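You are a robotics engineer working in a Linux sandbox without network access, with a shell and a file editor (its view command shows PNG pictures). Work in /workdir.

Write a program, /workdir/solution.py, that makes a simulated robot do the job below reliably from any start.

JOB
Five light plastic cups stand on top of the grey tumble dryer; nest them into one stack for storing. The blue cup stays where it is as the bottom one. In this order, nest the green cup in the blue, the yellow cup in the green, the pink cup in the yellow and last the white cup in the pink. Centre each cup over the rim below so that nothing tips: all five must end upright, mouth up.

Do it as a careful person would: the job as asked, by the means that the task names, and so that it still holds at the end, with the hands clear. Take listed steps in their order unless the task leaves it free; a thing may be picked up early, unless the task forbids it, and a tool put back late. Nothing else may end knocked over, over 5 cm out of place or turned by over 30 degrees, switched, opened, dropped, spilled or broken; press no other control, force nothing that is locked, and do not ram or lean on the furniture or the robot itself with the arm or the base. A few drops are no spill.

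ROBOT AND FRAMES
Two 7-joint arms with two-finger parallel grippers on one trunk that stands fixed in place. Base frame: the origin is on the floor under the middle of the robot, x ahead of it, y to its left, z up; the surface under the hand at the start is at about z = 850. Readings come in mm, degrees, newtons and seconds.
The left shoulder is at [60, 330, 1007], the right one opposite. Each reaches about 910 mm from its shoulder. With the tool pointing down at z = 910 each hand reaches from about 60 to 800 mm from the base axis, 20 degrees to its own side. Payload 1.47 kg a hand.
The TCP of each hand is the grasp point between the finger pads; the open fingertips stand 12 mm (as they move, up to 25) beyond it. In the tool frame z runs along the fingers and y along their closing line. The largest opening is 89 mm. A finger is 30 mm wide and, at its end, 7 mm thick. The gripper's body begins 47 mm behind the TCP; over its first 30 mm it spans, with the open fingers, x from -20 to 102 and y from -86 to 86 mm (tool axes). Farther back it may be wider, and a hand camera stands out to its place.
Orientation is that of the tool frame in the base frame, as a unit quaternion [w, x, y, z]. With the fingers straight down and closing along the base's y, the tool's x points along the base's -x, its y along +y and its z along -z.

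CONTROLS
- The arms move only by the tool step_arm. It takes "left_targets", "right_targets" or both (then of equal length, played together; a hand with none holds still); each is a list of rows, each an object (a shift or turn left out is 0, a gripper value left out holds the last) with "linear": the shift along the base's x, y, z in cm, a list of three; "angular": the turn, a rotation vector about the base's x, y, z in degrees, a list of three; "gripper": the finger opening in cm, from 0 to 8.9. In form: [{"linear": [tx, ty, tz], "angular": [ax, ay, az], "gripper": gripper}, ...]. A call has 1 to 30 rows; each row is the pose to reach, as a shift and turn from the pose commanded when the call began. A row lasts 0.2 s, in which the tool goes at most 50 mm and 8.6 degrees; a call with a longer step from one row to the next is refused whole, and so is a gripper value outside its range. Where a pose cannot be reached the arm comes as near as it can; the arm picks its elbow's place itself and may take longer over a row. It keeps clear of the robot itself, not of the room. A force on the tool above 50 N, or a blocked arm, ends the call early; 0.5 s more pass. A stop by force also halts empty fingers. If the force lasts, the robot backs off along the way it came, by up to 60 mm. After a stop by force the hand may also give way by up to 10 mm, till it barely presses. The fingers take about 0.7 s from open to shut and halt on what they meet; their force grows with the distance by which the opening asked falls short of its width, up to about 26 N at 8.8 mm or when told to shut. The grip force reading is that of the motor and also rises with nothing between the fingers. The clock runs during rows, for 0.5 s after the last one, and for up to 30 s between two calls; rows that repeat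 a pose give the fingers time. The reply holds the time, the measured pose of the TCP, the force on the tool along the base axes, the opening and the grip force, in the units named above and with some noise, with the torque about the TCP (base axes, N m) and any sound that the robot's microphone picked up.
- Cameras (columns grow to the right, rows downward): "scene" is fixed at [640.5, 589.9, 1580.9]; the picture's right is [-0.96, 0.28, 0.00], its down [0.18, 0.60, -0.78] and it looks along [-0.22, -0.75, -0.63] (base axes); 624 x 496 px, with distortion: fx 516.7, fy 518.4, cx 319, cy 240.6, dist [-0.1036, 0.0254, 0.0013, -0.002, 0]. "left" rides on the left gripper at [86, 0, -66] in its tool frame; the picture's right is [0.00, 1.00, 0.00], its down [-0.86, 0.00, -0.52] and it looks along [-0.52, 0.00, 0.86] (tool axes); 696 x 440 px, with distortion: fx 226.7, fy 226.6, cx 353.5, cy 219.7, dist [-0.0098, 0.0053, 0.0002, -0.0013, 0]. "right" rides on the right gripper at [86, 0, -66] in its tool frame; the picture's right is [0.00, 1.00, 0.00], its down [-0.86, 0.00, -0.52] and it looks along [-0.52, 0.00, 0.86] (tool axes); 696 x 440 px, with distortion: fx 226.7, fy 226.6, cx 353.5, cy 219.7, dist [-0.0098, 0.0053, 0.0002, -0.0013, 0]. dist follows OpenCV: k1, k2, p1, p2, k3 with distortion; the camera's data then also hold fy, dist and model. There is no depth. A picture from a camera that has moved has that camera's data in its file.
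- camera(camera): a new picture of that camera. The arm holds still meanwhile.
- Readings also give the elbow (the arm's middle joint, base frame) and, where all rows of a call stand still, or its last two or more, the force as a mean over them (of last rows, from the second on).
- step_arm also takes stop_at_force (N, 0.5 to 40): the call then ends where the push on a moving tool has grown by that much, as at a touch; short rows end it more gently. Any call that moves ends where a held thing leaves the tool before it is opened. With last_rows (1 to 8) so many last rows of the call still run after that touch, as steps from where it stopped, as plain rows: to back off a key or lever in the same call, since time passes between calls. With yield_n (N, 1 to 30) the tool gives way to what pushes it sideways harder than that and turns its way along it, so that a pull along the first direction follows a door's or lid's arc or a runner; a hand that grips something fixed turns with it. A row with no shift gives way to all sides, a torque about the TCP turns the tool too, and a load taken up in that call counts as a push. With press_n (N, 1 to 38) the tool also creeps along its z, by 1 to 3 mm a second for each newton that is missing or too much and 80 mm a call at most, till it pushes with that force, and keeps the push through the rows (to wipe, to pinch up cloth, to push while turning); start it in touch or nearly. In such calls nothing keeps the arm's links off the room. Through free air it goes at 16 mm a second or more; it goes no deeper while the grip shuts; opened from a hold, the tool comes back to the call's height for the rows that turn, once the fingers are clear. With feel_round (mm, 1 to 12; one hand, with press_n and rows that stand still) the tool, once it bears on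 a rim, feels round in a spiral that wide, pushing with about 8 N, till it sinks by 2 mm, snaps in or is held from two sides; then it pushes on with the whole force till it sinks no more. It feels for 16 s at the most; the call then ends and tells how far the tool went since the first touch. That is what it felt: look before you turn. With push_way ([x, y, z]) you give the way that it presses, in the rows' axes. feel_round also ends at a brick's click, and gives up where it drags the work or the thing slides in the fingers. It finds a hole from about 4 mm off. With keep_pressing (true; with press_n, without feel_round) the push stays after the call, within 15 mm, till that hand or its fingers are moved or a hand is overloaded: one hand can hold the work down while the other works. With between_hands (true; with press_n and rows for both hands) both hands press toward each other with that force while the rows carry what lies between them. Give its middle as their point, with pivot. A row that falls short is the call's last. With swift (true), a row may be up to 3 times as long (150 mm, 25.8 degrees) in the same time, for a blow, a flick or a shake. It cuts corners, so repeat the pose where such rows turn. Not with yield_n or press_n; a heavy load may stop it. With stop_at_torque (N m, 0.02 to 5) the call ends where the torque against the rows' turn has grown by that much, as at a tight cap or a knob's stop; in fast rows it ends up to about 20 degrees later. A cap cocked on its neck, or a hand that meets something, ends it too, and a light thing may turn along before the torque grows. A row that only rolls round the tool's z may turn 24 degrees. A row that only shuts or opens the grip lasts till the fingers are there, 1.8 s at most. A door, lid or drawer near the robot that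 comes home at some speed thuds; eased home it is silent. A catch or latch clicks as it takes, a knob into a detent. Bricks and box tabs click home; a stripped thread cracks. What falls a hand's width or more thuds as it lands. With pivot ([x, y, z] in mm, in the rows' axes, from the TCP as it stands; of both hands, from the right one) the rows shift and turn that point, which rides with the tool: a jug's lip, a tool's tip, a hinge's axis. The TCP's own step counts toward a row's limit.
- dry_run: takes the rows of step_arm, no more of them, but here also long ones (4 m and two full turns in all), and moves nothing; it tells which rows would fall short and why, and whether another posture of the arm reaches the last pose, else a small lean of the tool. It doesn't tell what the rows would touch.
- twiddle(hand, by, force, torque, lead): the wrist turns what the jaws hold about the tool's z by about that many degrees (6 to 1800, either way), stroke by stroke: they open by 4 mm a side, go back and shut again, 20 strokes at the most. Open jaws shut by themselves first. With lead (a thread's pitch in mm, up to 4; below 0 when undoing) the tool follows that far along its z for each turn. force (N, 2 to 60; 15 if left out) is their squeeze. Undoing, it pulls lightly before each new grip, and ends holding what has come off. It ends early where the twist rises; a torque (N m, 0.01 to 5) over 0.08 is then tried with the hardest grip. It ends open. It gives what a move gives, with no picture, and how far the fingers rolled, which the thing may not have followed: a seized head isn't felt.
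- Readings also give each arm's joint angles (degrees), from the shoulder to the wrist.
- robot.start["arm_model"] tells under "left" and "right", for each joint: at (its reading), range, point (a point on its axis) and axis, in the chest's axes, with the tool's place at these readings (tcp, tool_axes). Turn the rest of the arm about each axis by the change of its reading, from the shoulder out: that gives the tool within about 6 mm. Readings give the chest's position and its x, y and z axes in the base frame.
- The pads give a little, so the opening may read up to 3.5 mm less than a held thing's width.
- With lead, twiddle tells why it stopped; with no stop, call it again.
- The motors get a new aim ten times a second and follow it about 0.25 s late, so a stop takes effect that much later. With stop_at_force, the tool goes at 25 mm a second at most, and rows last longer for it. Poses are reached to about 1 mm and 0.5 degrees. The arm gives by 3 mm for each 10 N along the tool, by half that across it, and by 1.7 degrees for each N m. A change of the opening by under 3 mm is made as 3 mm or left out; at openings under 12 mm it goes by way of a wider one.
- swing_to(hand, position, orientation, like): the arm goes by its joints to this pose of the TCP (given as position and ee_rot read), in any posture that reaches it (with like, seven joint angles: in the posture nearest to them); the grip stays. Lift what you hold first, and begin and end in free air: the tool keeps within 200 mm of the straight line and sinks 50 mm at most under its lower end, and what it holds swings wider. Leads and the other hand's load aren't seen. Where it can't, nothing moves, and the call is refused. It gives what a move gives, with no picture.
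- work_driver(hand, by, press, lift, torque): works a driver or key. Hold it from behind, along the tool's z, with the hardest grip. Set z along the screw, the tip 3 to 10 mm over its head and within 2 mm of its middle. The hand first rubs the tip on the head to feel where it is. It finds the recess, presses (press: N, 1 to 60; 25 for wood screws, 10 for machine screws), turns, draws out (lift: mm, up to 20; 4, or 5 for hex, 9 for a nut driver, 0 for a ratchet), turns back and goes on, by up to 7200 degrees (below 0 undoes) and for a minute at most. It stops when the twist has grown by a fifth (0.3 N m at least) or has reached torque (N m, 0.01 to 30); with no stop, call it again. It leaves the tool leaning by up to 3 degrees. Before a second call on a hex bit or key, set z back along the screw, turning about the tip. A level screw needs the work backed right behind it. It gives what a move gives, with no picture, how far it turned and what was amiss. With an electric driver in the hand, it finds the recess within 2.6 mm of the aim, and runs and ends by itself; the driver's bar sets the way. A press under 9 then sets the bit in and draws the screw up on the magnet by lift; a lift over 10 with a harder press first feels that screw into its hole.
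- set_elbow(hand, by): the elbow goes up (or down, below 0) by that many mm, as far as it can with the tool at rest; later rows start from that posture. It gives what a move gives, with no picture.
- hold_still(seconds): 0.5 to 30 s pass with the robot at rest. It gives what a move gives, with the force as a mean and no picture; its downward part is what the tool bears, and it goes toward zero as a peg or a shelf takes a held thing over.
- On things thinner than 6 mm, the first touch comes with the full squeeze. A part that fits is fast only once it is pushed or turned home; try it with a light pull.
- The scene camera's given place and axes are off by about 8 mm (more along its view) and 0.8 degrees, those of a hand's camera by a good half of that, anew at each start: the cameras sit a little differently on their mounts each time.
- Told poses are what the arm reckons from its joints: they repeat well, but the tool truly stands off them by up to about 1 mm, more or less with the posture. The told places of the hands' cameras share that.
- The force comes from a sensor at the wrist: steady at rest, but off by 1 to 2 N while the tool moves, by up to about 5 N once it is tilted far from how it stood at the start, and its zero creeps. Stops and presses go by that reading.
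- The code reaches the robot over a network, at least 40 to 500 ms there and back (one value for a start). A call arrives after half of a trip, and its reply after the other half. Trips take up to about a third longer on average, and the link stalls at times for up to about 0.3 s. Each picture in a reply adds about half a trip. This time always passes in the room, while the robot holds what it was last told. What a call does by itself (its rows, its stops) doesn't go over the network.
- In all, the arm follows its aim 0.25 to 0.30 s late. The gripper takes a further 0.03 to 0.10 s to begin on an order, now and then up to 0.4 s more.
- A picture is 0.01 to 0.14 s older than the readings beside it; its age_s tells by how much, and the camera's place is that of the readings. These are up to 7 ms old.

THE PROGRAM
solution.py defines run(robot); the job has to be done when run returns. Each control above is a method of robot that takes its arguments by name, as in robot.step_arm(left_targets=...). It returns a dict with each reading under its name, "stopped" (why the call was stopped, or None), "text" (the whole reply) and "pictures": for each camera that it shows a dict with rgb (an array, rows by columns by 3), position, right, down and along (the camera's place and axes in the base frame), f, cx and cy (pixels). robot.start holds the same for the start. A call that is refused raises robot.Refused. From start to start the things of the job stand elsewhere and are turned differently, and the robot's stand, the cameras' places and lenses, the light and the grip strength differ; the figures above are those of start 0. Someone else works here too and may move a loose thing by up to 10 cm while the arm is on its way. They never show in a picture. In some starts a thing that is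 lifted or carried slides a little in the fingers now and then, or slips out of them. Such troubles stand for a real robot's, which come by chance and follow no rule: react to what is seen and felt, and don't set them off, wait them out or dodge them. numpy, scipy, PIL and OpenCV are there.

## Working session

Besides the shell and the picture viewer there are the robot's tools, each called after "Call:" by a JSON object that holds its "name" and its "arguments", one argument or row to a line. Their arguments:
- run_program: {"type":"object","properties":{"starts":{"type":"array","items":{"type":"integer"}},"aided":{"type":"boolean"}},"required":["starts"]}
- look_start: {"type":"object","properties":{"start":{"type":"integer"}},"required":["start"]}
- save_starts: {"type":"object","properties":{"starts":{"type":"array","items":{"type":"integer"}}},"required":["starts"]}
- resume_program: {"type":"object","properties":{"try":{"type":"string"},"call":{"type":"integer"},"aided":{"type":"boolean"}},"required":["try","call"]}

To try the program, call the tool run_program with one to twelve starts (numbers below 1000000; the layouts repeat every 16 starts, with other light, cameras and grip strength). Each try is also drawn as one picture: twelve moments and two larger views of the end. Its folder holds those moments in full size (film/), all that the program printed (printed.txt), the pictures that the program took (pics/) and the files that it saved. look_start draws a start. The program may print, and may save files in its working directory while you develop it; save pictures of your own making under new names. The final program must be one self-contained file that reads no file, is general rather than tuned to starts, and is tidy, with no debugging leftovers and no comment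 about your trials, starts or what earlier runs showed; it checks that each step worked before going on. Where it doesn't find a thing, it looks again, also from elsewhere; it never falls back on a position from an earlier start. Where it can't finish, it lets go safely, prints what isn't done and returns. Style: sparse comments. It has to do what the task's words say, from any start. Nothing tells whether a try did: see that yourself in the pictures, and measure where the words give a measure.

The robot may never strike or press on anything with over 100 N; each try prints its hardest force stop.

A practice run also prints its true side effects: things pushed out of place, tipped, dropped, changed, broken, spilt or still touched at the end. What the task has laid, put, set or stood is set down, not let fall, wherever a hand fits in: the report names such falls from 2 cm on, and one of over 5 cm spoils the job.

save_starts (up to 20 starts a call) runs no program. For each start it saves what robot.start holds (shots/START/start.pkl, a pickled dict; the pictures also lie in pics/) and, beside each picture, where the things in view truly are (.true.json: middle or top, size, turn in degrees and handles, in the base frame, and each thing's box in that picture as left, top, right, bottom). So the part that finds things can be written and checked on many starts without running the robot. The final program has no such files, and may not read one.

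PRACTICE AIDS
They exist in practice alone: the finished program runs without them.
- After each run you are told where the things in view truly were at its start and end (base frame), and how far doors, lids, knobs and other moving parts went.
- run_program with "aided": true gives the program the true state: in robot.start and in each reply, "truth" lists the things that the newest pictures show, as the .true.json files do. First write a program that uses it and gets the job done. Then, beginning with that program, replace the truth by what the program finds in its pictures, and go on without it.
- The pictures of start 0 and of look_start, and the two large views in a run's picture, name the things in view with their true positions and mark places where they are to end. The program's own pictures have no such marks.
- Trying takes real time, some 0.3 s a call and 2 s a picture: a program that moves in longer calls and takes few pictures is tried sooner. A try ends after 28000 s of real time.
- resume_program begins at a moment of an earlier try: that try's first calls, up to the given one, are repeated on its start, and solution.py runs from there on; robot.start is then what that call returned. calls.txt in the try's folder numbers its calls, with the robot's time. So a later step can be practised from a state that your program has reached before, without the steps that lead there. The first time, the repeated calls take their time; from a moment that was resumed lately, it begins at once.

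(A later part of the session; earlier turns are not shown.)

Call:
{"name": "run_program", "arguments": {
  "starts": [91,80,81,82,83,84,85,86]
}}

```text
start 91: the program ran to its end; ended at 239 s after 164 calls; force stops 0; side effects: none; picture: runs/037_start91/film.png
truly, at the start (base frame, mm): rinsing cup middle [798.0, 18.0, 894.0], turned 162.0 degrees; rinsing cup middle [654.0, -86.0, 894.0], turned 148.0 degrees; rinsing cup middle [575.0, 35.0, 894.0], turned -39.0 degrees; rinsing cup middle [814.0, -213.0, 894.0], turned -4.0 degrees; rinsing cup middle [377.0, -345.0, 894.0], turned -66.0 degrees
truly, at the end (base frame, mm): rinsing cup middle [654.0, -87.0, 945.0], turned 126.0 degrees; rinsing cup middle [654.0, -87.0, 894.0], turned 149.0 degrees; rinsing cup middle [655.0, -86.0, 996.0], turned -24.0 degrees; rinsing cup middle [655.0, -86.0, 1047.0], turned 1.0 degrees; rinsing cup middle [655.0, -86.0, 1101.0], turned -42.0 degrees
truly, parts that move: tumble dryer program dial turns from 0 (shut) to 315 (open) degrees: -0 at the start, -0 to -0 on the way, -0 at the end; tumble dryer power button slides from 0 (shut) to 2 (open) mm: -0 at the start, -0 to -0 on the way, -0 at the end; tumble dryer start button slides from 0 (shut) to 2 (open) mm: -0 at the start, -0 to -0 on the way, -0 at the end; tumble dryer water tank slides from 0 (shut) to 200 (open) mm: 0 at the start, 0 to 0 on the way, 0 at the end; spray bottle trigger turns from 0 (shut) to 20 (open) degrees: -0 at the start, -0 to -0 on the way, -0 at the end; refill pump slides from 0 (shut) to 30 (open) mm: -0 at the start, -0 to -0 on the way, -0 at the end
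The five cups are nested.

start 80: the program ran to its end; ended at 290 s after 172 calls; force stops 0; side effects: none; picture: runs/037_start80/film.png
truly, at the start (base frame, mm): rinsing cup middle [742.0, 68.0, 894.0], turned 51.0 degrees; rinsing cup middle [571.0, 2.0, 894.0], turned -31.0 degrees; rinsing cup middle [421.0, 79.0, 894.0], turned -68.0 degrees; rinsing cup middle [759.0, -212.0, 894.0], turned -115.0 degrees; rinsing cup middle [404.0, -55.0, 894.0], turned -9.0 degrees; tumble dryer start button middle [355.0, 136.0, 760.0], slid to -0.0 (shut 0.0, open 2.0); tumble dryer power button middle [460.0, 136.0, 760.0], slid to -0.0 (shut 0.0, open 2.0)
truly, at the end (base frame, mm): rinsing cup middle [572.0, 1.0, 946.0], turned -20.0 degrees; rinsing cup middle [572.0, 1.0, 894.0], turned -28.0 degrees; rinsing cup middle [572.0, 1.0, 997.0], turned -14.0 degrees; rinsing cup middle [572.0, 1.0, 1050.0], turned -81.0 degrees; rinsing cup middle [573.0, 1.0, 1104.0], turned 35.0 degrees
truly, parts that move: tumble dryer start button slides from 0 (shut) to 2 (open) mm: -0 at the start, -0 to -0 on the way, -0 at the end; tumble dryer power button slides from 0 (shut) to 2 (open) mm: -0 at the start, -0 to -0 on the way, -0 at the end; tumble dryer program dial turns from 0 (shut) to 315 (open) degrees: -0 at the start, -0 to -0 on the way, -0 at the end; tumble dryer water tank slides from 0 (shut) to 200 (open) mm: 0 at the start, 0 to 0 on the way, 0 at the end; spray bottle trigger turns from 0 (shut) to 20 (open) degrees: -0 at the start, -0 to -0 on the way, -0 at the end; refill pump slides from 0 (shut) to 30 (open) mm: -0 at the start, -0 to -0 on the way, -0 at the end
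The five cups are nested.

start 81: the program ran to its end; ended at 277 s after 165 calls; force stops 0; side effects: none; picture: runs/037_start81/film.png
truly, at the start (base frame, mm): rinsing cup middle [658.0, 221.0, 894.0], turned 6.0 degrees; rinsing cup middle [684.0, 3.0, 894.0], turned 92.0 degrees; rinsing cup middle [630.0, -286.0, 894.0], turned -51.0 degrees; rinsing cup middle [785.0, 189.0, 894.0], turned 13.0 degrees; rinsing cup middle [738.0, -277.0, 894.0], turned -180.0 degrees; spray bottle trigger middle [650.0, 437.0, 1075.0], turned to -0.0 degrees (shut 0.0, open 20.0)
truly, at the end (base frame, mm): rinsing cup middle [684.0, 2.0, 945.0], turned -47.0 degrees; rinsing cup middle [684.0, 2.0, 894.0], turned 89.0 degrees; rinsing cup middle [684.0, 2.0, 997.0], turned -24.0 degrees; rinsing cup middle [684.0, 2.0, 1049.0], turned -57.0 degrees; rinsing cup middle [684.0, 2.0, 1101.0], turned -160.0 degrees; spray bottle trigger middle [650.0, 437.0, 1075.0], turned to -0.0 degrees (shut 0.0, open 20.0); spray bottle middle [650.0, 400.0, 985.0], turned -90.0 degrees
truly, parts that move: spray bottle trigger turns from 0 (shut) to 20 (open) degrees: -0 at the start, -0 to -0 on the way, -0 at the end; tumble dryer water tank slides from 0 (shut) to 200 (open) mm: 0 at the start, 0 to 0 on the way, 0 at the end; tumble dryer program dial turns from 0 (shut) to 315 (open) degrees: -0 at the start, -0 to -0 on the way, -0 at the end; refill pump slides from 0 (shut) to 30 (open) mm: -0 at the start, -0 to -0 on the way, -0 at the end
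The five cups are nested.

start 82: the program ran to its end; ended at 229 s after 152 calls; force stops 0; side effects: none; picture: runs/037_start82/film.png
truly, at the start (base frame, mm): rinsing cup middle [681.0, 286.0, 894.0], turned 83.0 degrees; rinsing cup middle [538.0, 45.0, 894.0], turned -160.0 degrees; rinsing cup middle [354.0, -24.0, 894.0], turned -19.0 degrees; rinsing cup middle [678.0, -43.0, 894.0], turned -156.0 degrees; rinsing cup middle [617.0, -168.0, 894.0], turned 23.0 degrees
truly, at the end (base frame, mm): rinsing cup middle [538.0, 44.0, 946.0], turned -15.0 degrees; rinsing cup middle [538.0, 44.0, 894.0], turned -161.0 degrees; rinsing cup middle [538.0, 44.0, 998.0], turned -36.0 degrees; rinsing cup middle [538.0, 44.0, 1049.0], turned -116.0 degrees; rinsing cup middle [538.0, 44.0, 1102.0], turned 55.0 degrees
truly, parts that move: tumble dryer program dial turns from 0 (shut) to 315 (open) degrees: -0 at the start, -0 to -0 on the way, -0 at the end; tumble dryer power button slides from 0 (shut) to 2 (open) mm: -0 at the start, -0 to -0 on the way, -0 at the end; tumble dryer start button slides from 0 (shut) to 2 (open) mm: -0 at the start, -0 to -0 on the way, -0 at the end; tumble dryer water tank slides from 0 (shut) to 200 (open) mm: 0 at the start, 0 to 0 on the way, 0 at the end; spray bottle trigger turns from 0 (shut) to 20 (open) degrees: -0 at the start, -0 to -0 on the way, -0 at the end
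The five cups are nested.

start 83: the program ran to its end; ended at 233 s after 157 calls; force stops 0; side effects: none; picture: runs/037_start83/film.png
truly, at the start (base frame, mm): rinsing cup middle [699.0, 295.0, 894.0], turned -107.0 degrees; rinsing cup middle [631.0, 17.0, 894.0], turned -50.0 degrees; rinsing cup middle [492.0, 24.0, 894.0], turned 136.0 degrees; rinsing cup middle [828.0, 15.0, 894.0], turned -136.0 degrees; rinsing cup middle [531.0, -107.0, 894.0], turned -41.0 degrees
truly, at the end (base frame, mm): rinsing cup middle [631.0, 15.0, 945.0], turned -160.0 degrees; rinsing cup middle [631.0, 15.0, 894.0], turned -52.0 degrees; rinsing cup middle [631.0, 16.0, 996.0], turned 151.0 degrees; rinsing cup middle [631.0, 16.0, 1048.0], turned -175.0 degrees; rinsing cup middle [631.0, 16.0, 1101.0], turned -37.0 degrees; store breaker middle [737.0, -285.0, 1540.0], slid to 20.0 (shut 0.0, open 20.0)
truly, parts that move: store breaker slides from 0 (shut) to 20 (open) mm: 20 at the start, 20 to 20 on the way, 20 at the end; tumble dryer program dial turns from 0 (shut) to 315 (open) degrees: -0 at the start, -0 to -0 on the way, -0 at the end; tumble dryer water tank slides from 0 (shut) to 200 (open) mm: 0 at the start, 0 to 0 on the way, 0 at the end; bath breaker slides from 0 (shut) to 20 (open) mm: 20 at the start, 20 to 20 on the way, 20 at the end; spray bottle trigger turns from 0 (shut) to 20 (open) degrees: -0 at the start, -0 to -0 on the way, -0 at the end; laundry breaker slides from 0 (shut) to 20 (open) mm: 20 at the start, 20 to 20 on the way, 20 at the end; refill pump slides from 0 (shut) to 30 (open) mm: -0 at the start, -0 to -0 on the way, -0 at the end; sockets breaker slides from 0 (shut) to 20 (open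) mm: 20 at the start, 20 to 20 on the way, 20 at the end
The five cups are nested.

start 84: the program ran to its end; ended at 470 s after 248 calls; force stops 0; side effects: none; picture: runs/037_start84/film.png
truly, at the start (base frame, mm): rinsing cup middle [642.0, 111.0, 894.0], turned 71.0 degrees; rinsing cup middle [556.0, -12.0, 894.0], turned 171.0 degrees; rinsing cup middle [496.0, 121.0, 894.0], turned 163.0 degrees; rinsing cup middle [804.0, -180.0, 894.0], turned -57.0 degrees; rinsing cup middle [506.0, -160.0, 894.0], turned 47.0 degrees
truly, at the end (base frame, mm): rinsing cup middle [556.0, -12.0, 947.0], turned 31.0 degrees; rinsing cup middle [556.0, -12.0, 894.0], turned 171.0 degrees; rinsing cup middle [556.0, -12.0, 999.0], turned 153.0 degrees; rinsing cup middle [555.0, -12.0, 1050.0], turned 126.0 degrees; rinsing cup middle [555.0, -12.0, 1102.0], turned 101.0 degrees
truly, parts that move: tumble dryer power button slides from 0 (shut) to 2 (open) mm: -0 at the start, -0 to -0 on the way, -0 at the end; tumble dryer start button slides from 0 (shut) to 2 (open) mm: -0 at the start, -0 to -0 on the way, -0 at the end; tumble dryer program dial turns from 0 (shut) to 315 (open) degrees: -0 at the start, -0 to -0 on the way, -0 at the end; tumble dryer water tank slides from 0 (shut) to 200 (open) mm: 0 at the start, 0 to 0 on the way, 0 at the end; spray bottle trigger turns from 0 (shut) to 20 (open) degrees: -0 at the start, -0 to -0 on the way, -0 at the end; refill pump slides from 0 (shut) to 30 (open) mm: -0 at the start, -0 to -0 on the way, -0 at the end; tumble dryer drum turns from 0 (shut) to 120 (open) degrees: 0 at the start, 0 to 0 on the way, 0 at the end
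Trying again: the pink cup is no longer seen or felt in the fingers.
Trying again: the right hand was held up: stopped in row 1 (right hand): the held thing left the tool; the commanded pose is now the measured one.
The five cups are nested.

start 85: the program ran to its end; ended at 256 s after 159 calls; force stops 0; side effects: none; picture: runs/037_start85/film.png
truly, at the start (base frame, mm): rinsing cup middle [798.0, 74.0, 894.0], turned -133.0 degrees; rinsing cup middle [550.0, -71.0, 894.0], turned -12.0 degrees; rinsing cup middle [410.0, 31.0, 894.0], turned -82.0 degrees; rinsing cup middle [832.0, -342.0, 894.0], turned 37.0 degrees; rinsing cup middle [472.0, -267.0, 894.0], turned -153.0 degrees; store breaker middle [470.0, -372.0, 1540.0], slid to 20.0 (shut 0.0, open 20.0); bath breaker middle [540.0, -372.0, 1540.0], slid to 20.0 (shut 0.0, open 20.0); sockets breaker middle [610.0, -372.0, 1540.0], slid to 20.0 (shut 0.0, open 20.0)
truly, at the end (base frame, mm): rinsing cup middle [550.0, -71.0, 947.0], turned 155.0 degrees; rinsing cup middle [550.0, -71.0, 894.0], turned -12.0 degrees; rinsing cup middle [551.0, -71.0, 998.0], turned -80.0 degrees; rinsing cup middle [551.0, -71.0, 1050.0], turned 117.0 degrees; rinsing cup middle [551.0, -72.0, 1102.0], turned -108.0 degrees; store breaker middle [470.0, -372.0, 1540.0], slid to 20.0 (shut 0.0, open 20.0); bath breaker middle [540.0, -372.0, 1540.0], slid to 20.0 (shut 0.0, open 20.0); sockets breaker middle [610.0, -372.0, 1540.0], slid to 20.0 (shut 0.0, open 20.0); laundry breaker middle [680.0, -372.0, 1540.0], slid to 20.0 (shut 0.0, open 20.0)
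truly, parts that move: store breaker slides from 0 (shut) to 20 (open) mm: 20 at the start, 20 to 20 on the way, 20 at the end; bath breaker slides from 0 (shut) to 20 (open) mm: 20 at the start, 20 to 20 on the way, 20 at the end; sockets breaker slides from 0 (shut) to 20 (open) mm: 20 at the start, 20 to 20 on the way, 20 at the end; laundry breaker slides from 0 (shut) to 20 (open) mm: 20 at the start, 20 to 20 on the way, 20 at the end; tumble dryer program dial turns from 0 (shut) to 315 (open) degrees: -0 at the start, -0 to -0 on the way, -0 at the end; tumble dryer water tank slides from 0 (shut) to 200 (open) mm: 0 at the start, 0 to 0 on the way, 0 at the end; main breaker slides from 0 (shut) to 20 (open) mm: 20 at the start, 20 to 20 on the way, 20 at the end; spray bottle trigger turns from 0 (shut) to 20 (open) degrees: -0 at the start, -0 to -0 on the way, -0 at the end
The five cups are nested.

start 86: the program ran to its end; ended at 331 s after 188 calls; force stops 0; side effects: none; picture: runs/037_start86/film.png
truly, at the start (base frame, mm): rinsing cup middle [556.0, 144.0, 894.0], turned 45.0 degrees; rinsing cup middle [736.0, 100.0, 894.0], turned 85.0 degrees; rinsing cup middle [576.0, -226.0, 894.0], turned 172.0 degrees; rinsing cup middle [843.0, 210.0, 894.0], turned -124.0 degrees; rinsing cup middle [834.0, -118.0, 894.0], turned 14.0 degrees; tumble dryer program dial middle [506.0, -35.0, 776.0], turned to -0.0 degrees (shut 0.0, open 315.0); tumble dryer power button middle [514.0, -190.0, 760.0], slid to -0.0 (shut 0.0, open 2.0); spray bottle trigger middle [650.0, 436.0, 1075.0], turned to -0.0 degrees (shut 0.0, open 20.0); tumble dryer start button middle [514.0, -295.0, 760.0], slid to -0.0 (shut 0.0, open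 2.0)
truly, at the end (base frame, mm): rinsing cup middle [735.0, 97.0, 946.0], turned 54.0 degrees; rinsing cup middle [735.0, 97.0, 894.0], turned 85.0 degrees; rinsing cup middle [735.0, 97.0, 997.0], turned 48.0 degrees; rinsing cup middle [735.0, 97.0, 1049.0], turned -136.0 degrees; rinsing cup middle [735.0, 97.0, 1102.0], turned 50.0 degrees; spray bottle trigger middle [650.0, 436.0, 1075.0], turned to -0.0 degrees (shut 0.0, open 20.0); spray bottle middle [650.0, 400.0, 985.0], turned -90.0 degrees
truly, parts that move: tumble dryer program dial turns from 0 (shut) to 315 (open) degrees: -0 at the start, -0 to -0 on the way, -0 at the end; tumble dryer power button slides from 0 (shut) to 2 (open) mm: -0 at the start, -0 to -0 on the way, -0 at the end; spray bottle trigger turns from 0 (shut) to 20 (open) degrees: -0 at the start, -0 to -0 on the way, -0 at the end; tumble dryer start button slides from 0 (shut) to 2 (open) mm: -0 at the start, -0 to -0 on the way, -0 at the end; tumble dryer water tank slides from 0 (shut) to 200 (open) mm: 0 at the start, 0 to 0 on the way, 0 at the end; refill pump slides from 0 (shut) to 30 (open) mm: -0 at the start, -0 to -0 on the way, -0 at the end
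Trying again: the left hand was held up: stopped in row 6 (left hand): the held thing left the tool; the commanded pose is now the measured one.
The five cups are nested.
```

View /workdir/runs/037_start84/film.png

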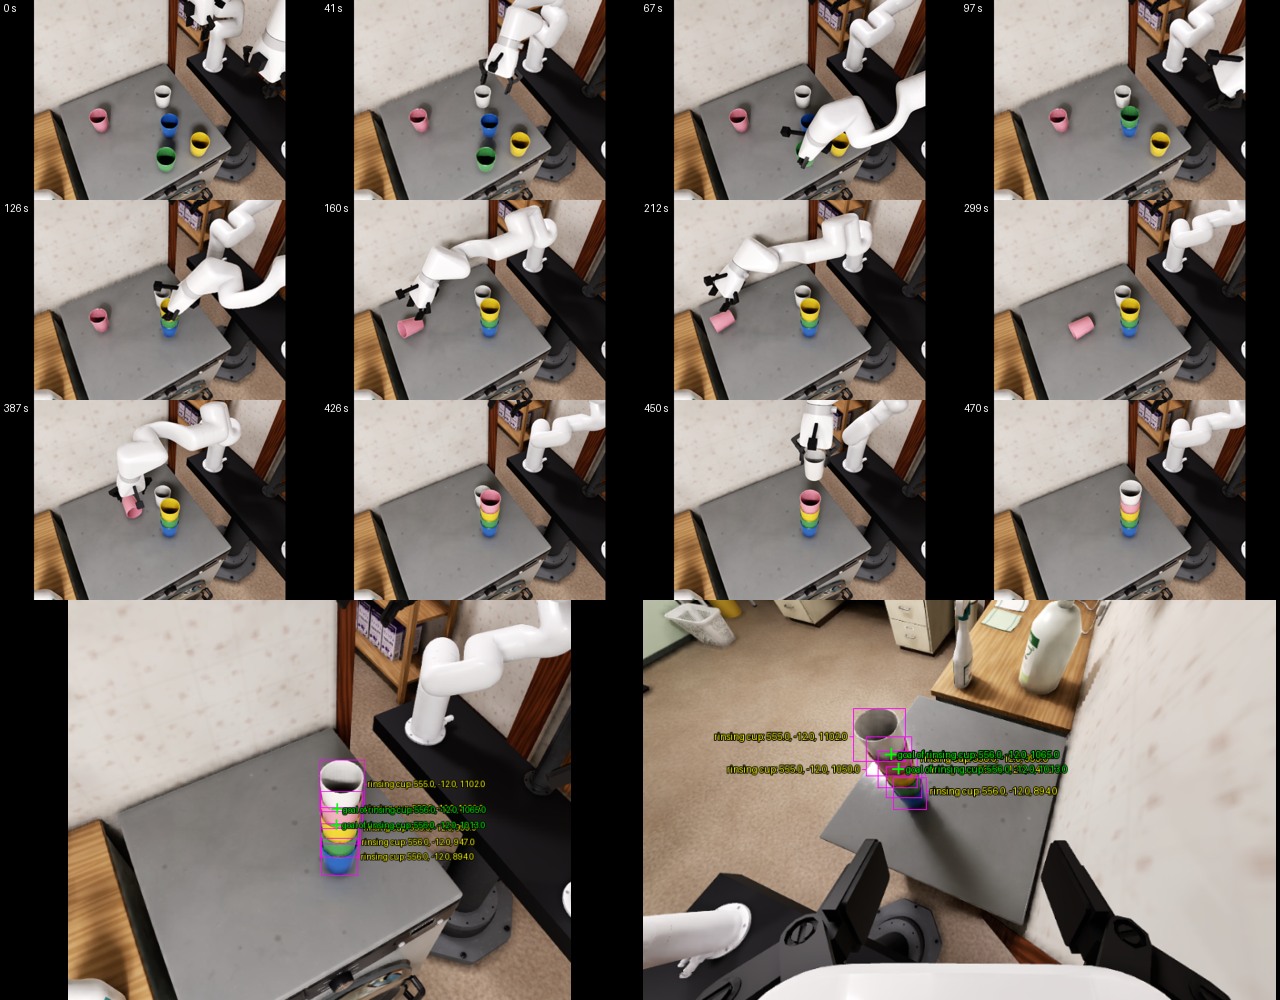

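Call:
{"name": "run_program", "arguments": {
  "starts": [87,88,89,90,92,93,94,95]
}}

```text
start 87: the program ran to its end; ended at 247 s after 153 calls; force stops 0; side effects: none; picture: runs/038_start87/film.png
truly, at the start (base frame, mm): rinsing cup middle [530.0, 168.0, 894.0], turned -104.0 degrees; rinsing cup middle [596.0, 33.0, 894.0], turned 58.0 degrees; rinsing cup middle [443.0, 66.0, 894.0], turned 85.0 degrees; rinsing cup middle [785.0, 192.0, 894.0], turned -74.0 degrees; rinsing cup middle [651.0, -292.0, 894.0], turned 123.0 degrees; tumble dryer program dial middle [474.0, 183.0, 776.0], turned to -0.0 degrees (shut 0.0, open 315.0); tumble dryer power button middle [370.0, 68.0, 760.0], slid to -0.0 (shut 0.0, open 2.0); tumble dryer start button middle [296.0, -6.0, 760.0], slid to -0.0 (shut 0.0, open 2.0)
truly, at the end (base frame, mm): rinsing cup middle [597.0, 33.0, 946.0], turned -101.0 degrees; rinsing cup middle [597.0, 33.0, 894.0], turned 58.0 degrees; rinsing cup middle [597.0, 33.0, 997.0], turned 54.0 degrees; rinsing cup middle [597.0, 32.0, 1049.0], turned -121.0 degrees; rinsing cup middle [597.0, 33.0, 1100.0], turned 166.0 degrees
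truly, parts that move: tumble dryer program dial turns from 0 (shut) to 315 (open) degrees: -0 at the start, -0 to -0 on the way, -0 at the end; tumble dryer power button slides from 0 (shut) to 2 (open) mm: -0 at the start, -0 to -0 on the way, -0 at the end; tumble dryer start button slides from 0 (shut) to 2 (open) mm: -0 at the start, -0 to -0 on the way, -0 at the end; tumble dryer water tank slides from 0 (shut) to 200 (open) mm: 0 at the start, 0 to 0 on the way, 0 at the end; spray bottle trigger turns from 0 (shut) to 20 (open) degrees: -0 at the start, -0 to -0 on the way, -0 at the end; refill pump slides from 0 (shut) to 30 (open) mm: -0 at the start, -0 to -0 on the way, -0 at the end
The five cups are nested.

start 88: the program ran to its end; ended at 276 s after 154 calls; force stops 0; side effects: none; picture: runs/038_start88/film.png
truly, at the start (base frame, mm): rinsing cup middle [540.0, 246.0, 894.0], turned -4.0 degrees; rinsing cup middle [629.0, -5.0, 894.0], turned -136.0 degrees; rinsing cup middle [388.0, 4.0, 894.0], turned -123.0 degrees; rinsing cup middle [883.0, -26.0, 894.0], turned -153.0 degrees; rinsing cup middle [532.0, -161.0, 894.0], turned 156.0 degrees; tumble dryer power button middle [370.0, 139.0, 760.0], slid to -0.0 (shut 0.0, open 2.0); tumble dryer start button middle [296.0, 65.0, 760.0], slid to -0.0 (shut 0.0, open 2.0); tumble dryer program dial middle [474.0, 254.0, 776.0], turned to -0.0 degrees (shut 0.0, open 315.0)
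truly, at the end (base frame, mm): rinsing cup middle [628.0, -6.0, 946.0], turned -23.0 degrees; rinsing cup middle [628.0, -6.0, 894.0], turned -134.0 degrees; rinsing cup middle [628.0, -6.0, 997.0], turned -92.0 degrees; rinsing cup middle [628.0, -6.0, 1050.0], turned -108.0 degrees; rinsing cup middle [628.0, -6.0, 1102.0], turned -161.0 degrees
truly, parts that move: tumble dryer power button slides from 0 (shut) to 2 (open) mm: -0 at the start, -0 to -0 on the way, -0 at the end; tumble dryer start button slides from 0 (shut) to 2 (open) mm: -0 at the start, -0 to -0 on the way, -0 at the end; tumble dryer program dial turns from 0 (shut) to 315 (open) degrees: -0 at the start, -0 to -0 on the way, -0 at the end; tumble dryer water tank slides from 0 (shut) to 200 (open) mm: 0 at the start, 0 to 0 on the way, 0 at the end; spray bottle trigger turns from 0 (shut) to 20 (open) degrees: -0 at the start, -0 to -0 on the way, -0 at the end
The five cups are nested.

start 89: the program ran to its end; ended at 256 s after 166 calls; force stops 0; side effects: none; picture: runs/038_start89/film.png
truly, at the start (base frame, mm): rinsing cup middle [780.0, 61.0, 894.0], turned 168.0 degrees; rinsing cup middle [650.0, -39.0, 894.0], turned -151.0 degrees; rinsing cup middle [489.0, 20.0, 894.0], turned -108.0 degrees; rinsing cup middle [825.0, -94.0, 894.0], turned 161.0 degrees; rinsing cup middle [472.0, -295.0, 894.0], turned 141.0 degrees
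truly, at the end (base frame, mm): rinsing cup middle [655.0, -34.0, 945.0], turned 115.0 degrees; rinsing cup middle [655.0, -34.0, 894.0], turned -144.0 degrees; rinsing cup middle [655.0, -34.0, 996.0], turned -138.0 degrees; rinsing cup middle [654.0, -34.0, 1048.0], turned 170.0 degrees; rinsing cup middle [653.0, -35.0, 1100.0], turned 175.0 degrees
truly, parts that move: tumble dryer power button slides from 0 (shut) to 2 (open) mm: -0 at the start, -0 to -0 on the way, -0 at the end; tumble dryer program dial turns from 0 (shut) to 315 (open) degrees: -0 at the start, -0 to -0 on the way, -0 at the end; tumble dryer start button slides from 0 (shut) to 2 (open) mm: -0 at the start, -0 to -0 on the way, -0 at the end; tumble dryer water tank slides from 0 (shut) to 200 (open) mm: 0 at the start, 0 to 0 on the way, 0 at the end; spray bottle trigger turns from 0 (shut) to 20 (open) degrees: -0 at the start, -0 to -0 on the way, -0 at the end; refill pump slides from 0 (shut) to 30 (open) mm: -0 at the start, -0 to -0 on the way, -0 at the end
The five cups are nested.

start 90: the program ran to its end; ended at 252 s after 154 calls; force stops 0; side effects: none; picture: runs/038_start90/film.png
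truly, at the start (base frame, mm): rinsing cup middle [778.0, 88.0, 894.0], turned -104.0 degrees; rinsing cup middle [715.0, -35.0, 894.0], turned -45.0 degrees; rinsing cup middle [597.0, 36.0, 894.0], turned 136.0 degrees; rinsing cup middle [905.0, -109.0, 894.0], turned 163.0 degrees; rinsing cup middle [694.0, -197.0, 894.0], turned -162.0 degrees
truly, at the end (base frame, mm): rinsing cup middle [715.0, -35.0, 946.0], turned -130.0 degrees; rinsing cup middle [715.0, -35.0, 894.0], turned -45.0 degrees; rinsing cup middle [715.0, -35.0, 998.0], turned 138.0 degrees; rinsing cup middle [715.0, -35.0, 1050.0], turned 170.0 degrees; rinsing cup middle [715.0, -35.0, 1102.0], turned -147.0 degrees; bath breaker middle [640.0, -372.0, 1540.0], slid to 20.0 (shut 0.0, open 20.0); sockets breaker middle [710.0, -372.0, 1540.0], slid to 20.0 (shut 0.0, open 20.0)
truly, parts that move: bath breaker slides from 0 (shut) to 20 (open) mm: 20 at the start, 20 to 20 on the way, 20 at the end; sockets breaker slides from 0 (shut) to 20 (open) mm: 20 at the start, 20 to 20 on the way, 20 at the end; tumble dryer program dial turns from 0 (shut) to 315 (open) degrees: -0 at the start, -0 to -0 on the way, -0 at the end; laundry breaker slides from 0 (shut) to 20 (open) mm: 20 at the start, 20 to 20 on the way, 20 at the end; tumble dryer water tank slides from 0 (shut) to 200 (open) mm: 0 at the start, 0 to 0 on the way, 0 at the end; spray bottle trigger turns from 0 (shut) to 20 (open) degrees: -0 at the start, -0 to -0 on the way, -0 at the end; main breaker slides from 0 (shut) to 20 (open) mm: 20 at the start, 20 to 20 on the way, 20 at the end; refill pump slides from 0 (shut) to 30 (open) mm: -0 at the start, -0 to -0 on the way, -0 at the end
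The five cups are nested.

start 92: the program ran to its end; ended at 250 s after 152 calls; force stops 0; side effects: none; picture: runs/038_start92/film.png
truly, at the start (base frame, mm): rinsing cup middle [542.0, 139.0, 894.0], turned 93.0 degrees; rinsing cup middle [626.0, 1.0, 894.0], turned -26.0 degrees; rinsing cup middle [371.0, -29.0, 894.0], turned 39.0 degrees; rinsing cup middle [824.0, 78.0, 894.0], turned 103.0 degrees; rinsing cup middle [530.0, -197.0, 894.0], turned 24.0 degrees; tumble dryer program dial middle [474.0, 183.0, 776.0], turned to -0.0 degrees (shut 0.0, open 315.0); tumble dryer power button middle [370.0, 68.0, 760.0], slid to -0.0 (shut 0.0, open 2.0); tumble dryer start button middle [296.0, -6.0, 760.0], slid to -0.0 (shut 0.0, open 2.0)
truly, at the end (base frame, mm): rinsing cup middle [626.0, 1.0, 947.0], turned 88.0 degrees; rinsing cup middle [626.0, 1.0, 894.0], turned -25.0 degrees; rinsing cup middle [627.0, 1.0, 998.0], turned 12.0 degrees; rinsing cup middle [627.0, 2.0, 1050.0], turned 73.0 degrees; rinsing cup middle [627.0, 2.0, 1104.0], turned 31.0 degrees; store breaker middle [737.0, -285.0, 1540.0], slid to 20.0 (shut 0.0, open 20.0)
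truly, parts that move: tumble dryer program dial turns from 0 (shut) to 315 (open) degrees: -0 at the start, -0 to -0 on the way, -0 at the end; tumble dryer power button slides from 0 (shut) to 2 (open) mm: -0 at the start, -0 to -0 on the way, -0 at the end; tumble dryer start button slides from 0 (shut) to 2 (open) mm: -0 at the start, -0 to -0 on the way, -0 at the end; store breaker slides from 0 (shut) to 20 (open) mm: 20 at the start, 20 to 20 on the way, 20 at the end; tumble dryer water tank slides from 0 (shut) to 200 (open) mm: 0 at the start, 0 to 0 on the way, 0 at the end; bath breaker slides from 0 (shut) to 20 (open) mm: 20 at the start, 20 to 20 on the way, 20 at the end; sockets breaker slides from 0 (shut) to 20 (open) mm: 20 at the start, 20 to 20 on the way, 20 at the end; laundry breaker slides from 0 (shut) to 20 (open) mm: 20 at the start, 20 to 20 on the way, 20 at the end
The five cups are nested.

start 93: the program ran to its end; ended at 306 s after 156 calls; force stops 0; side effects: none; picture: runs/038_start93/film.png
truly, at the start (base frame, mm): rinsing cup middle [639.0, 49.0, 894.0], turned -48.0 degrees; rinsing cup middle [747.0, -87.0, 894.0], turned 109.0 degrees; rinsing cup middle [588.0, -214.0, 894.0], turned -167.0 degrees; rinsing cup middle [815.0, 125.0, 894.0], turned 27.0 degrees; rinsing cup middle [822.0, -261.0, 894.0], turned -58.0 degrees; spray bottle middle [650.0, 300.0, 985.0], turned -90.0 degrees; tumble dryer program dial middle [506.0, -135.0, 776.0], turned to -0.0 degrees (shut 0.0, open 315.0); tumble dryer power button middle [514.0, -290.0, 760.0], slid to -0.0 (shut 0.0, open 2.0)
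truly, at the end (base frame, mm): rinsing cup middle [747.0, -87.0, 946.0], turned -71.0 degrees; rinsing cup middle [747.0, -87.0, 894.0], turned 109.0 degrees; rinsing cup middle [747.0, -87.0, 998.0], turned -165.0 degrees; rinsing cup middle [747.0, -87.0, 1050.0], turned -22.0 degrees; rinsing cup middle [747.0, -87.0, 1102.0], turned -41.0 degrees; spray bottle trigger middle [650.0, 336.0, 1075.0], turned to -0.0 degrees (shut 0.0, open 20.0); spray bottle middle [650.0, 300.0, 985.0], turned -90.0 degrees
truly, parts that move: tumble dryer program dial turns from 0 (shut) to 315 (open) degrees: -0 at the start, -0 to -0 on the way, -0 at the end; tumble dryer power button slides from 0 (shut) to 2 (open) mm: -0 at the start, -0 to -0 on the way, -0 at the end; spray bottle trigger turns from 0 (shut) to 20 (open) degrees: -0 at the start, -0 to -0 on the way, -0 at the end; tumble dryer water tank slides from 0 (shut) to 200 (open) mm: 0 at the start, 0 to 0 on the way, 0 at the end; refill pump slides from 0 (shut) to 30 (open) mm: -0 at the start, -0 to -0 on the way, -0 at the end
The five cups are nested.

start 94: the program ran to its end; ended at 299 s after 183 calls; force stops 0; side effects: none; picture: runs/038_start94/film.png
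truly, at the start (base frame, mm): rinsing cup middle [713.0, 184.0, 894.0], turned 40.0 degrees; rinsing cup middle [630.0, -15.0, 894.0], turned -176.0 degrees; rinsing cup middle [489.0, -99.0, 894.0], turned 120.0 degrees; rinsing cup middle [769.0, 19.0, 894.0], turned 55.0 degrees; rinsing cup middle [678.0, -179.0, 894.0], turned -43.0 degrees; tumble dryer start button middle [367.0, -77.0, 760.0], slid to -0.0 (shut 0.0, open 2.0); tumble dryer power button middle [441.0, -3.0, 760.0], slid to -0.0 (shut 0.0, open 2.0)
truly, at the end (base frame, mm): rinsing cup middle [631.0, -14.0, 947.0], turned -38.0 degrees; rinsing cup middle [631.0, -14.0, 894.0], turned -177.0 degrees; rinsing cup middle [631.0, -14.0, 998.0], turned 113.0 degrees; rinsing cup middle [631.0, -13.0, 1050.0], turned 28.0 degrees; rinsing cup middle [631.0, -13.0, 1102.0], turned -23.0 degrees
truly, parts that move: tumble dryer start button slides from 0 (shut) to 2 (open) mm: -0 at the start, -0 to -0 on the way, -0 at the end; tumble dryer power button slides from 0 (shut) to 2 (open) mm: -0 at the start, -0 to -0 on the way, -0 at the end; tumble dryer program dial turns from 0 (shut) to 315 (open) degrees: -0 at the start, -0 to -0 on the way, -0 at the end; tumble dryer water tank slides from 0 (shut) to 200 (open) mm: 0 at the start, 0 to 0 on the way, 0 at the end; spray bottle trigger turns from 0 (shut) to 20 (open) degrees: -0 at the start, -0 to -0 on the way, -0 at the end
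Trying again: the yellow cup has slid too far in the fingers.
The five cups are nested.

start 95: the program ran to its end; ended at 242 s after 152 calls; force stops 0; side effects: none; picture: runs/038_start95/film.png
truly, at the start (base frame, mm): rinsing cup middle [725.0, 223.0, 894.0], turned -53.0 degrees; rinsing cup middle [676.0, -37.0, 894.0], turned -145.0 degrees; rinsing cup middle [496.0, -45.0, 894.0], turned 64.0 degrees; rinsing cup middle [834.0, -62.0, 894.0], turned 88.0 degrees; rinsing cup middle [631.0, -242.0, 894.0], turned 30.0 degrees; tumble dryer start button middle [367.0, -6.0, 760.0], slid to -0.0 (shut 0.0, open 2.0)
truly, at the end (base frame, mm): rinsing cup middle [677.0, -37.0, 946.0], turned -80.0 degrees; rinsing cup middle [677.0, -37.0, 894.0], turned -146.0 degrees; rinsing cup middle [677.0, -37.0, 998.0], turned 41.0 degrees; rinsing cup middle [676.0, -37.0, 1050.0], turned 114.0 degrees; rinsing cup middle [676.0, -37.0, 1102.0], turned 65.0 degrees
truly, parts that move: tumble dryer start button slides from 0 (shut) to 2 (open) mm: -0 at the start, -0 to -0 on the way, -0 at the end; tumble dryer program dial turns from 0 (shut) to 315 (open) degrees: -0 at the start, -0 to -0 on the way, -0 at the end; tumble dryer power button slides from 0 (shut) to 2 (open) mm: -0 at the start, -0 to -0 on the way, -0 at the end; tumble dryer water tank slides from 0 (shut) to 200 (open) mm: 0 at the start, 0 to 0 on the way, 0 at the end; spray bottle trigger turns from 0 (shut) to 20 (open) degrees: -0 at the start, -0 to -0 on the way, -0 at the end
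The five cups are nested.
```

```bash
cd /workdir && python3 - <<'E'
import cv2,glob,numpy as np
ds=sorted(glob.glob('runs/037_start*')+glob.glob('runs/038_start*'),key=lambda d:int(d.split('start')[1]))
ims=[]
for d in ds:
    im=cv2.imread(sorted(glob.glob(d+'/film/*.png'))[-1]); im=cv2.resize(im,(468,372))
    cv2.putText(im,d.split('_')[1],(8,24),0,0.8,(0,255,255),2); ims.append(im)
cv2.imwrite('dev/ends.png',np.vstack([np.hstack(ims[i:i+4]) for i in range(0,16,4)]))
rows=[]
for d in ('runs/037_start86','runs/038_start89','runs/038_start94'):
    rows.append(cv2.imread(d+'/film.png')[:600])
cv2.imwrite('dev/three.png',np.vstack(rows))
E
cmp solution.py dev/final_b.py && cmp solution.py runs/038_start95/solution.py && echo same; grep -n "#" solution.py | cut -c1-150
```

```text
same
14:# Lengths are in mm.
20:# How far a cup in each state is expected to stray between two looks: sideways, in height, in degrees.
23:BLOOM = 0.2  # pixels by which a cup looks larger than it is
57:# ---------------------------------------------------------------- seeing
421:        # The wall is pale, the wooden counter on the next side is coloured, and the robot stands behind neither.
478:# ---------------------------------------------------------------- arms
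484:# Balls (x, y, z, radius) that cover the open hand, in the tool frame.
497:MAST, MAST_RADIUS = np.array([-100.0, 0.0]), 38.0  # the post between the shoulders, with the controller's margin
621:        leeway = np.where(moving_radii < 18, 2.0, 1.0)  # the fingers may pass nearer than the bulky parts
694:# ---------------------------------------------------------------- moving
697:HANDY = np.array([480.0, 0.0, TOP_Z])  # both hands reach this place with ease
700:DETOUR = {"nest": 0, "stand": 12, "lay": 40, "drag": 55}  # the cost of having to go for a cup again
830:# ---------------------------------------------------------------- the job
848:    # ---- looking
978:    # ---- planning
1157:    # ---- handling
1272:                # A touch on the rim tips the cup in the fingers toward the free side.
```

View /workdir/dev/ends.png

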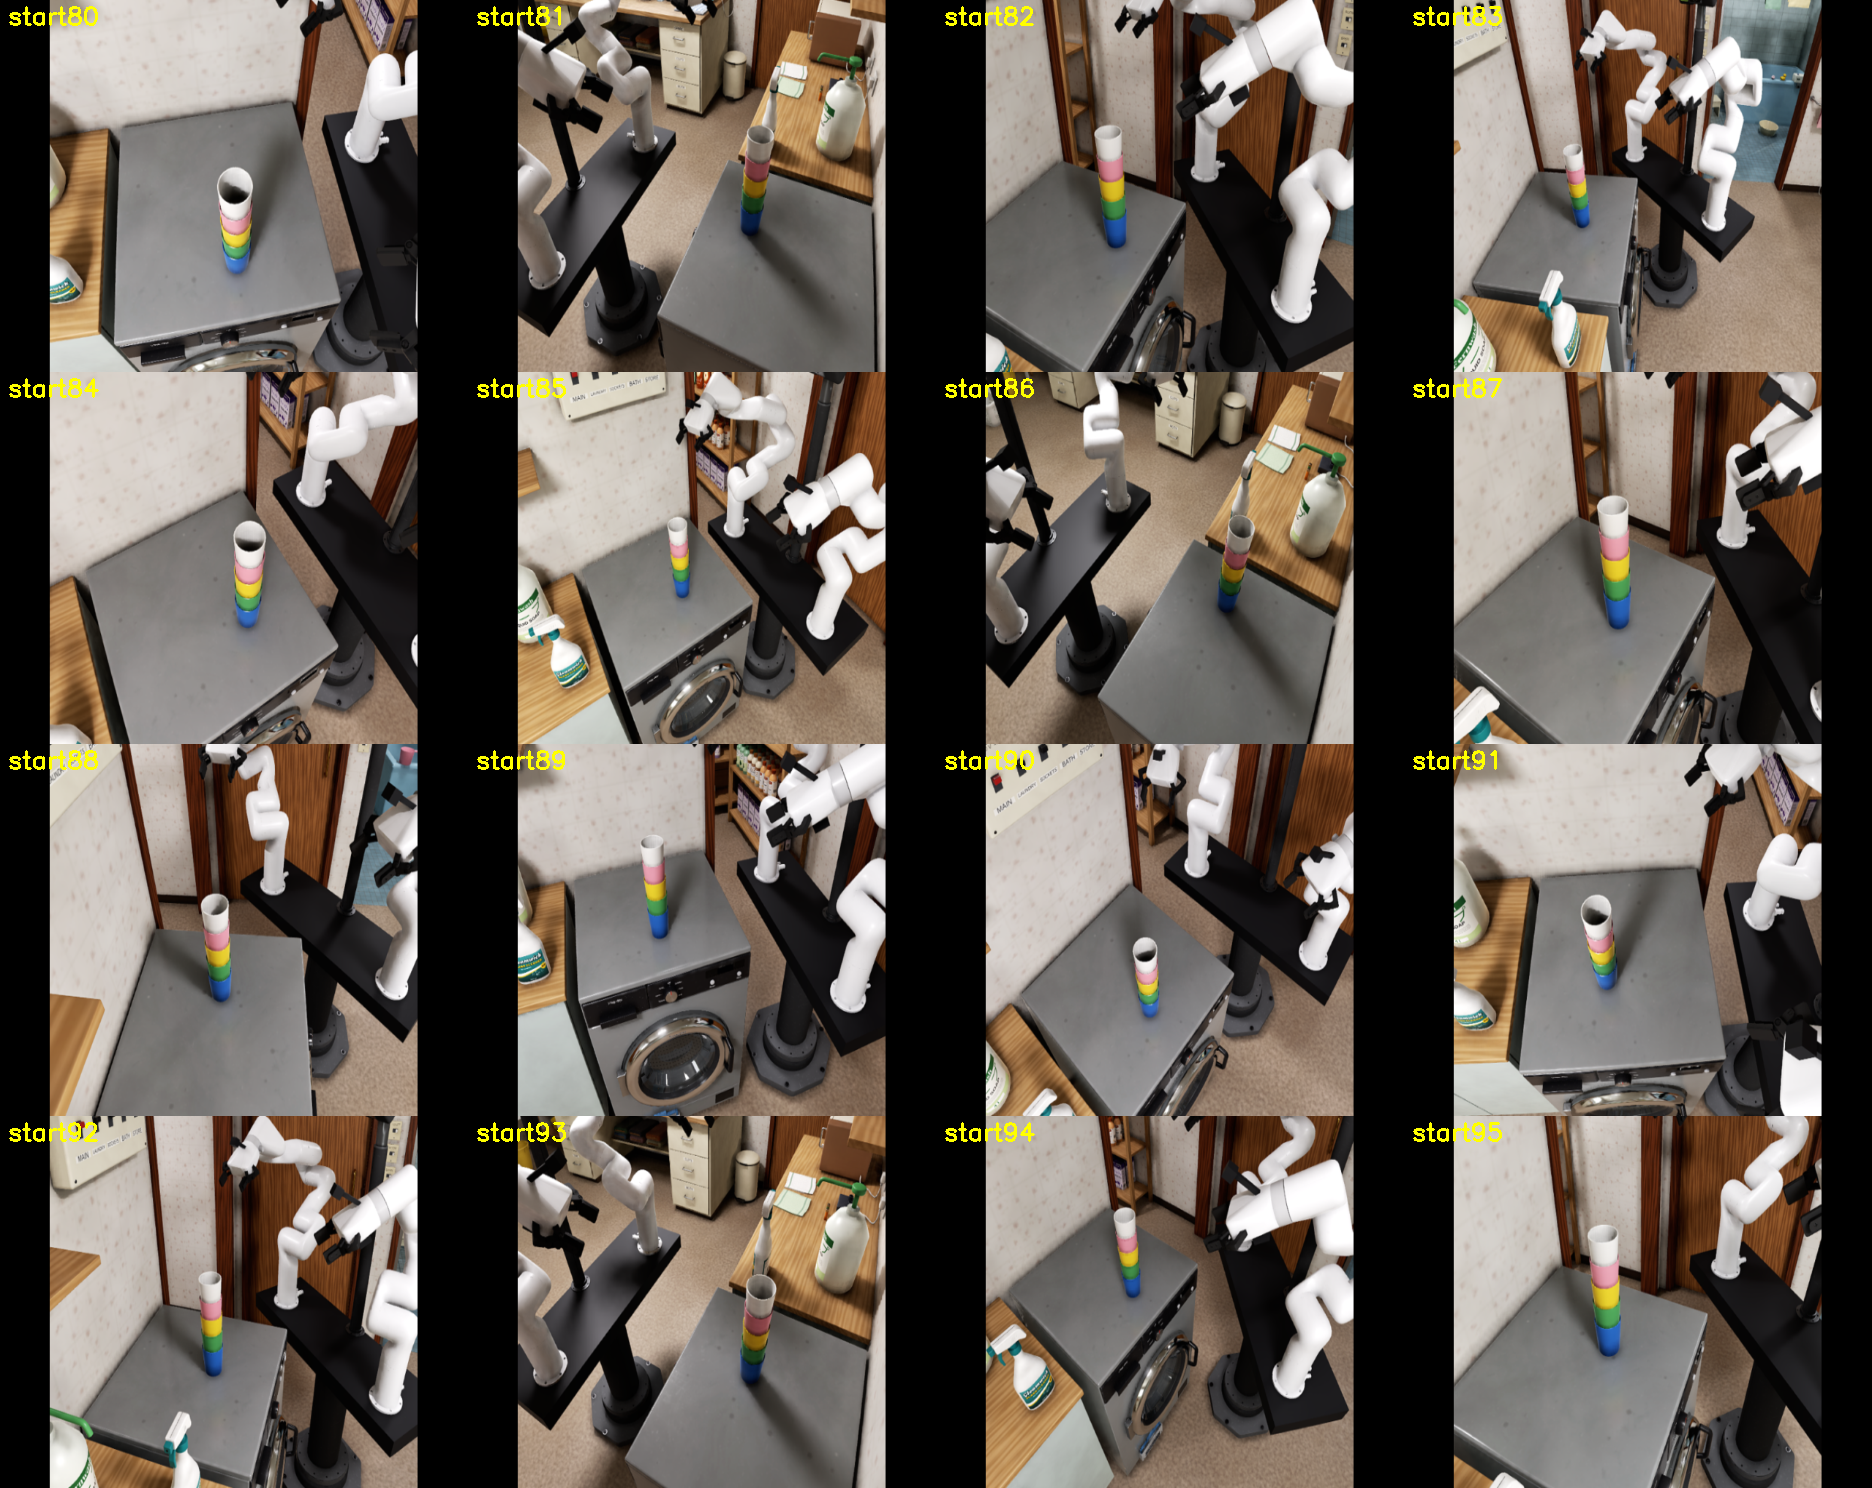

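View /workdir/dev/three.png

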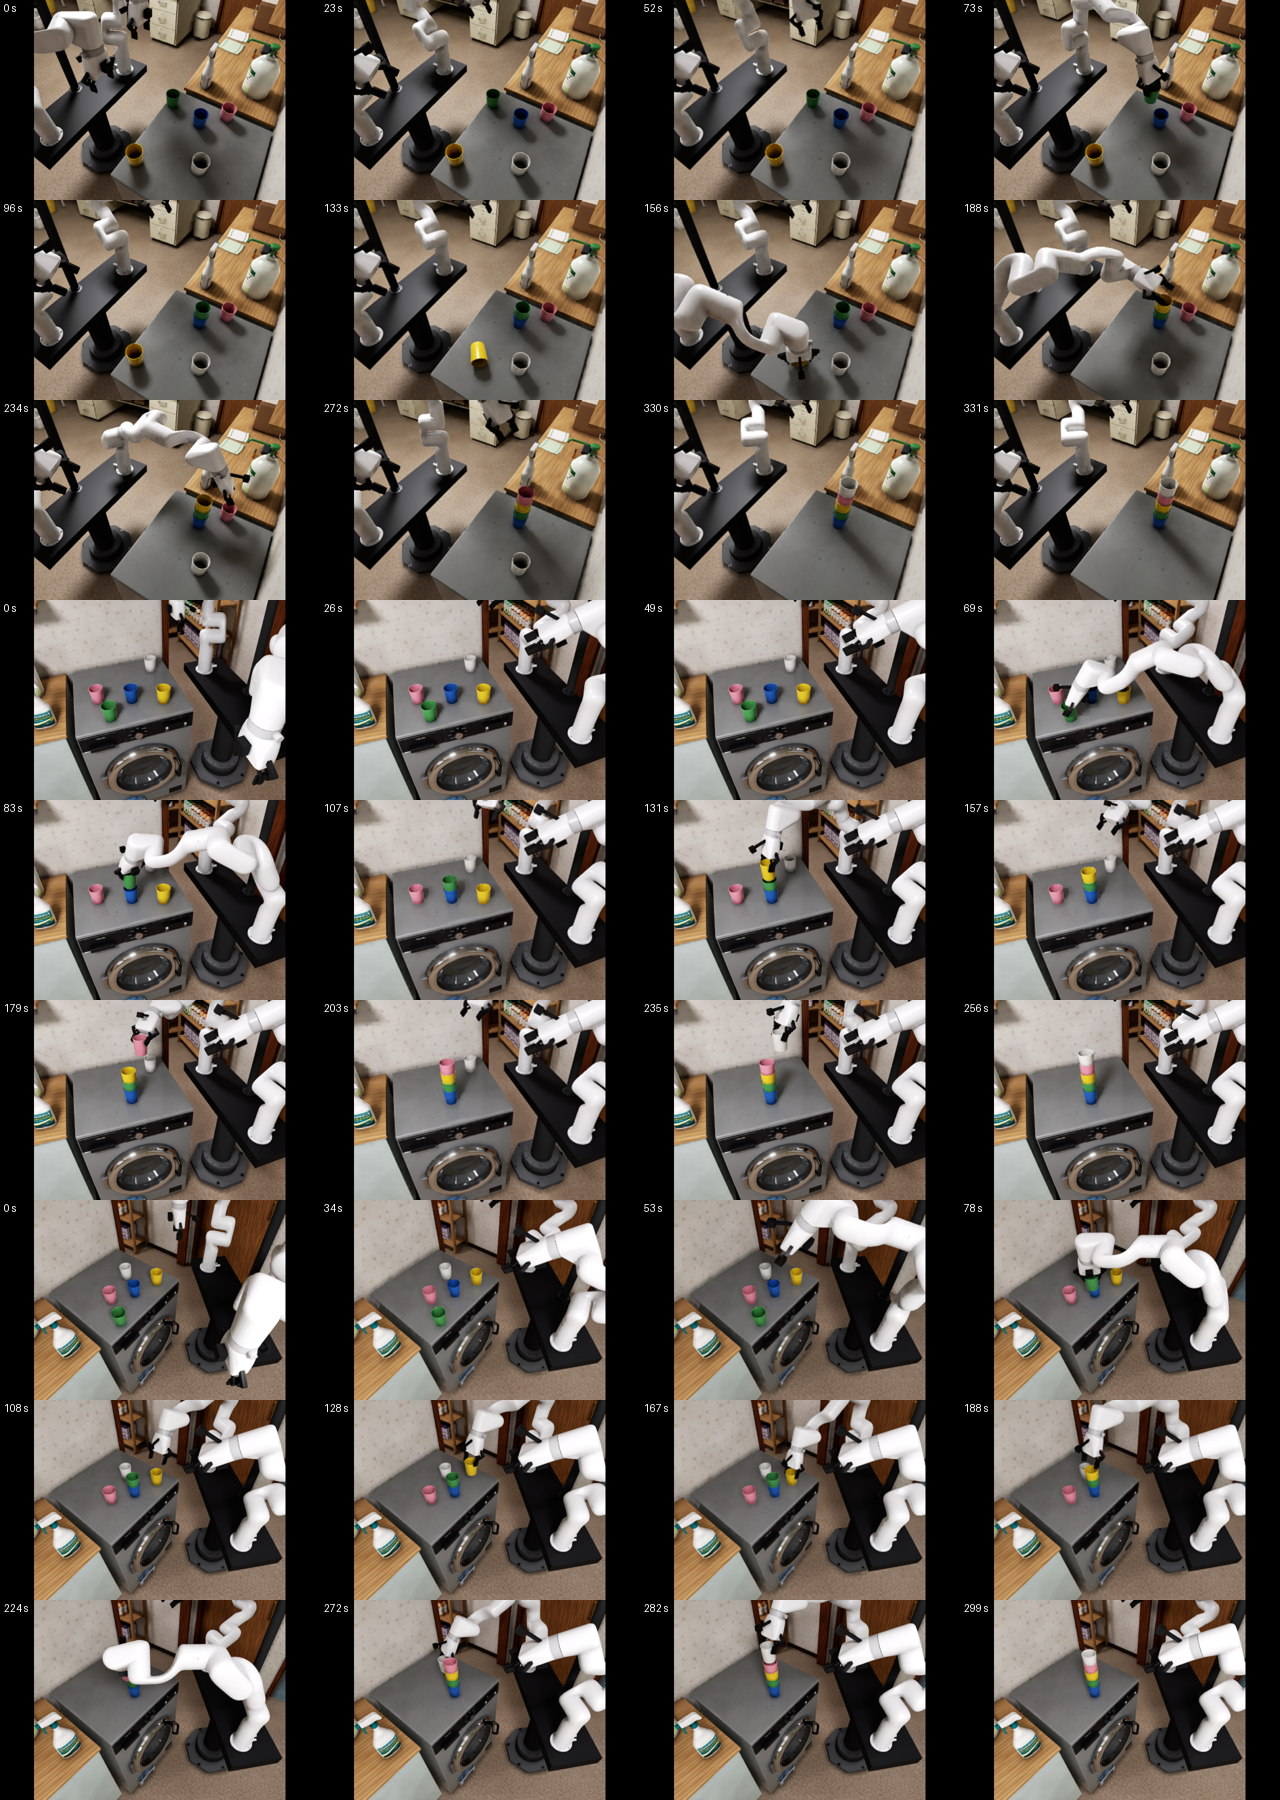

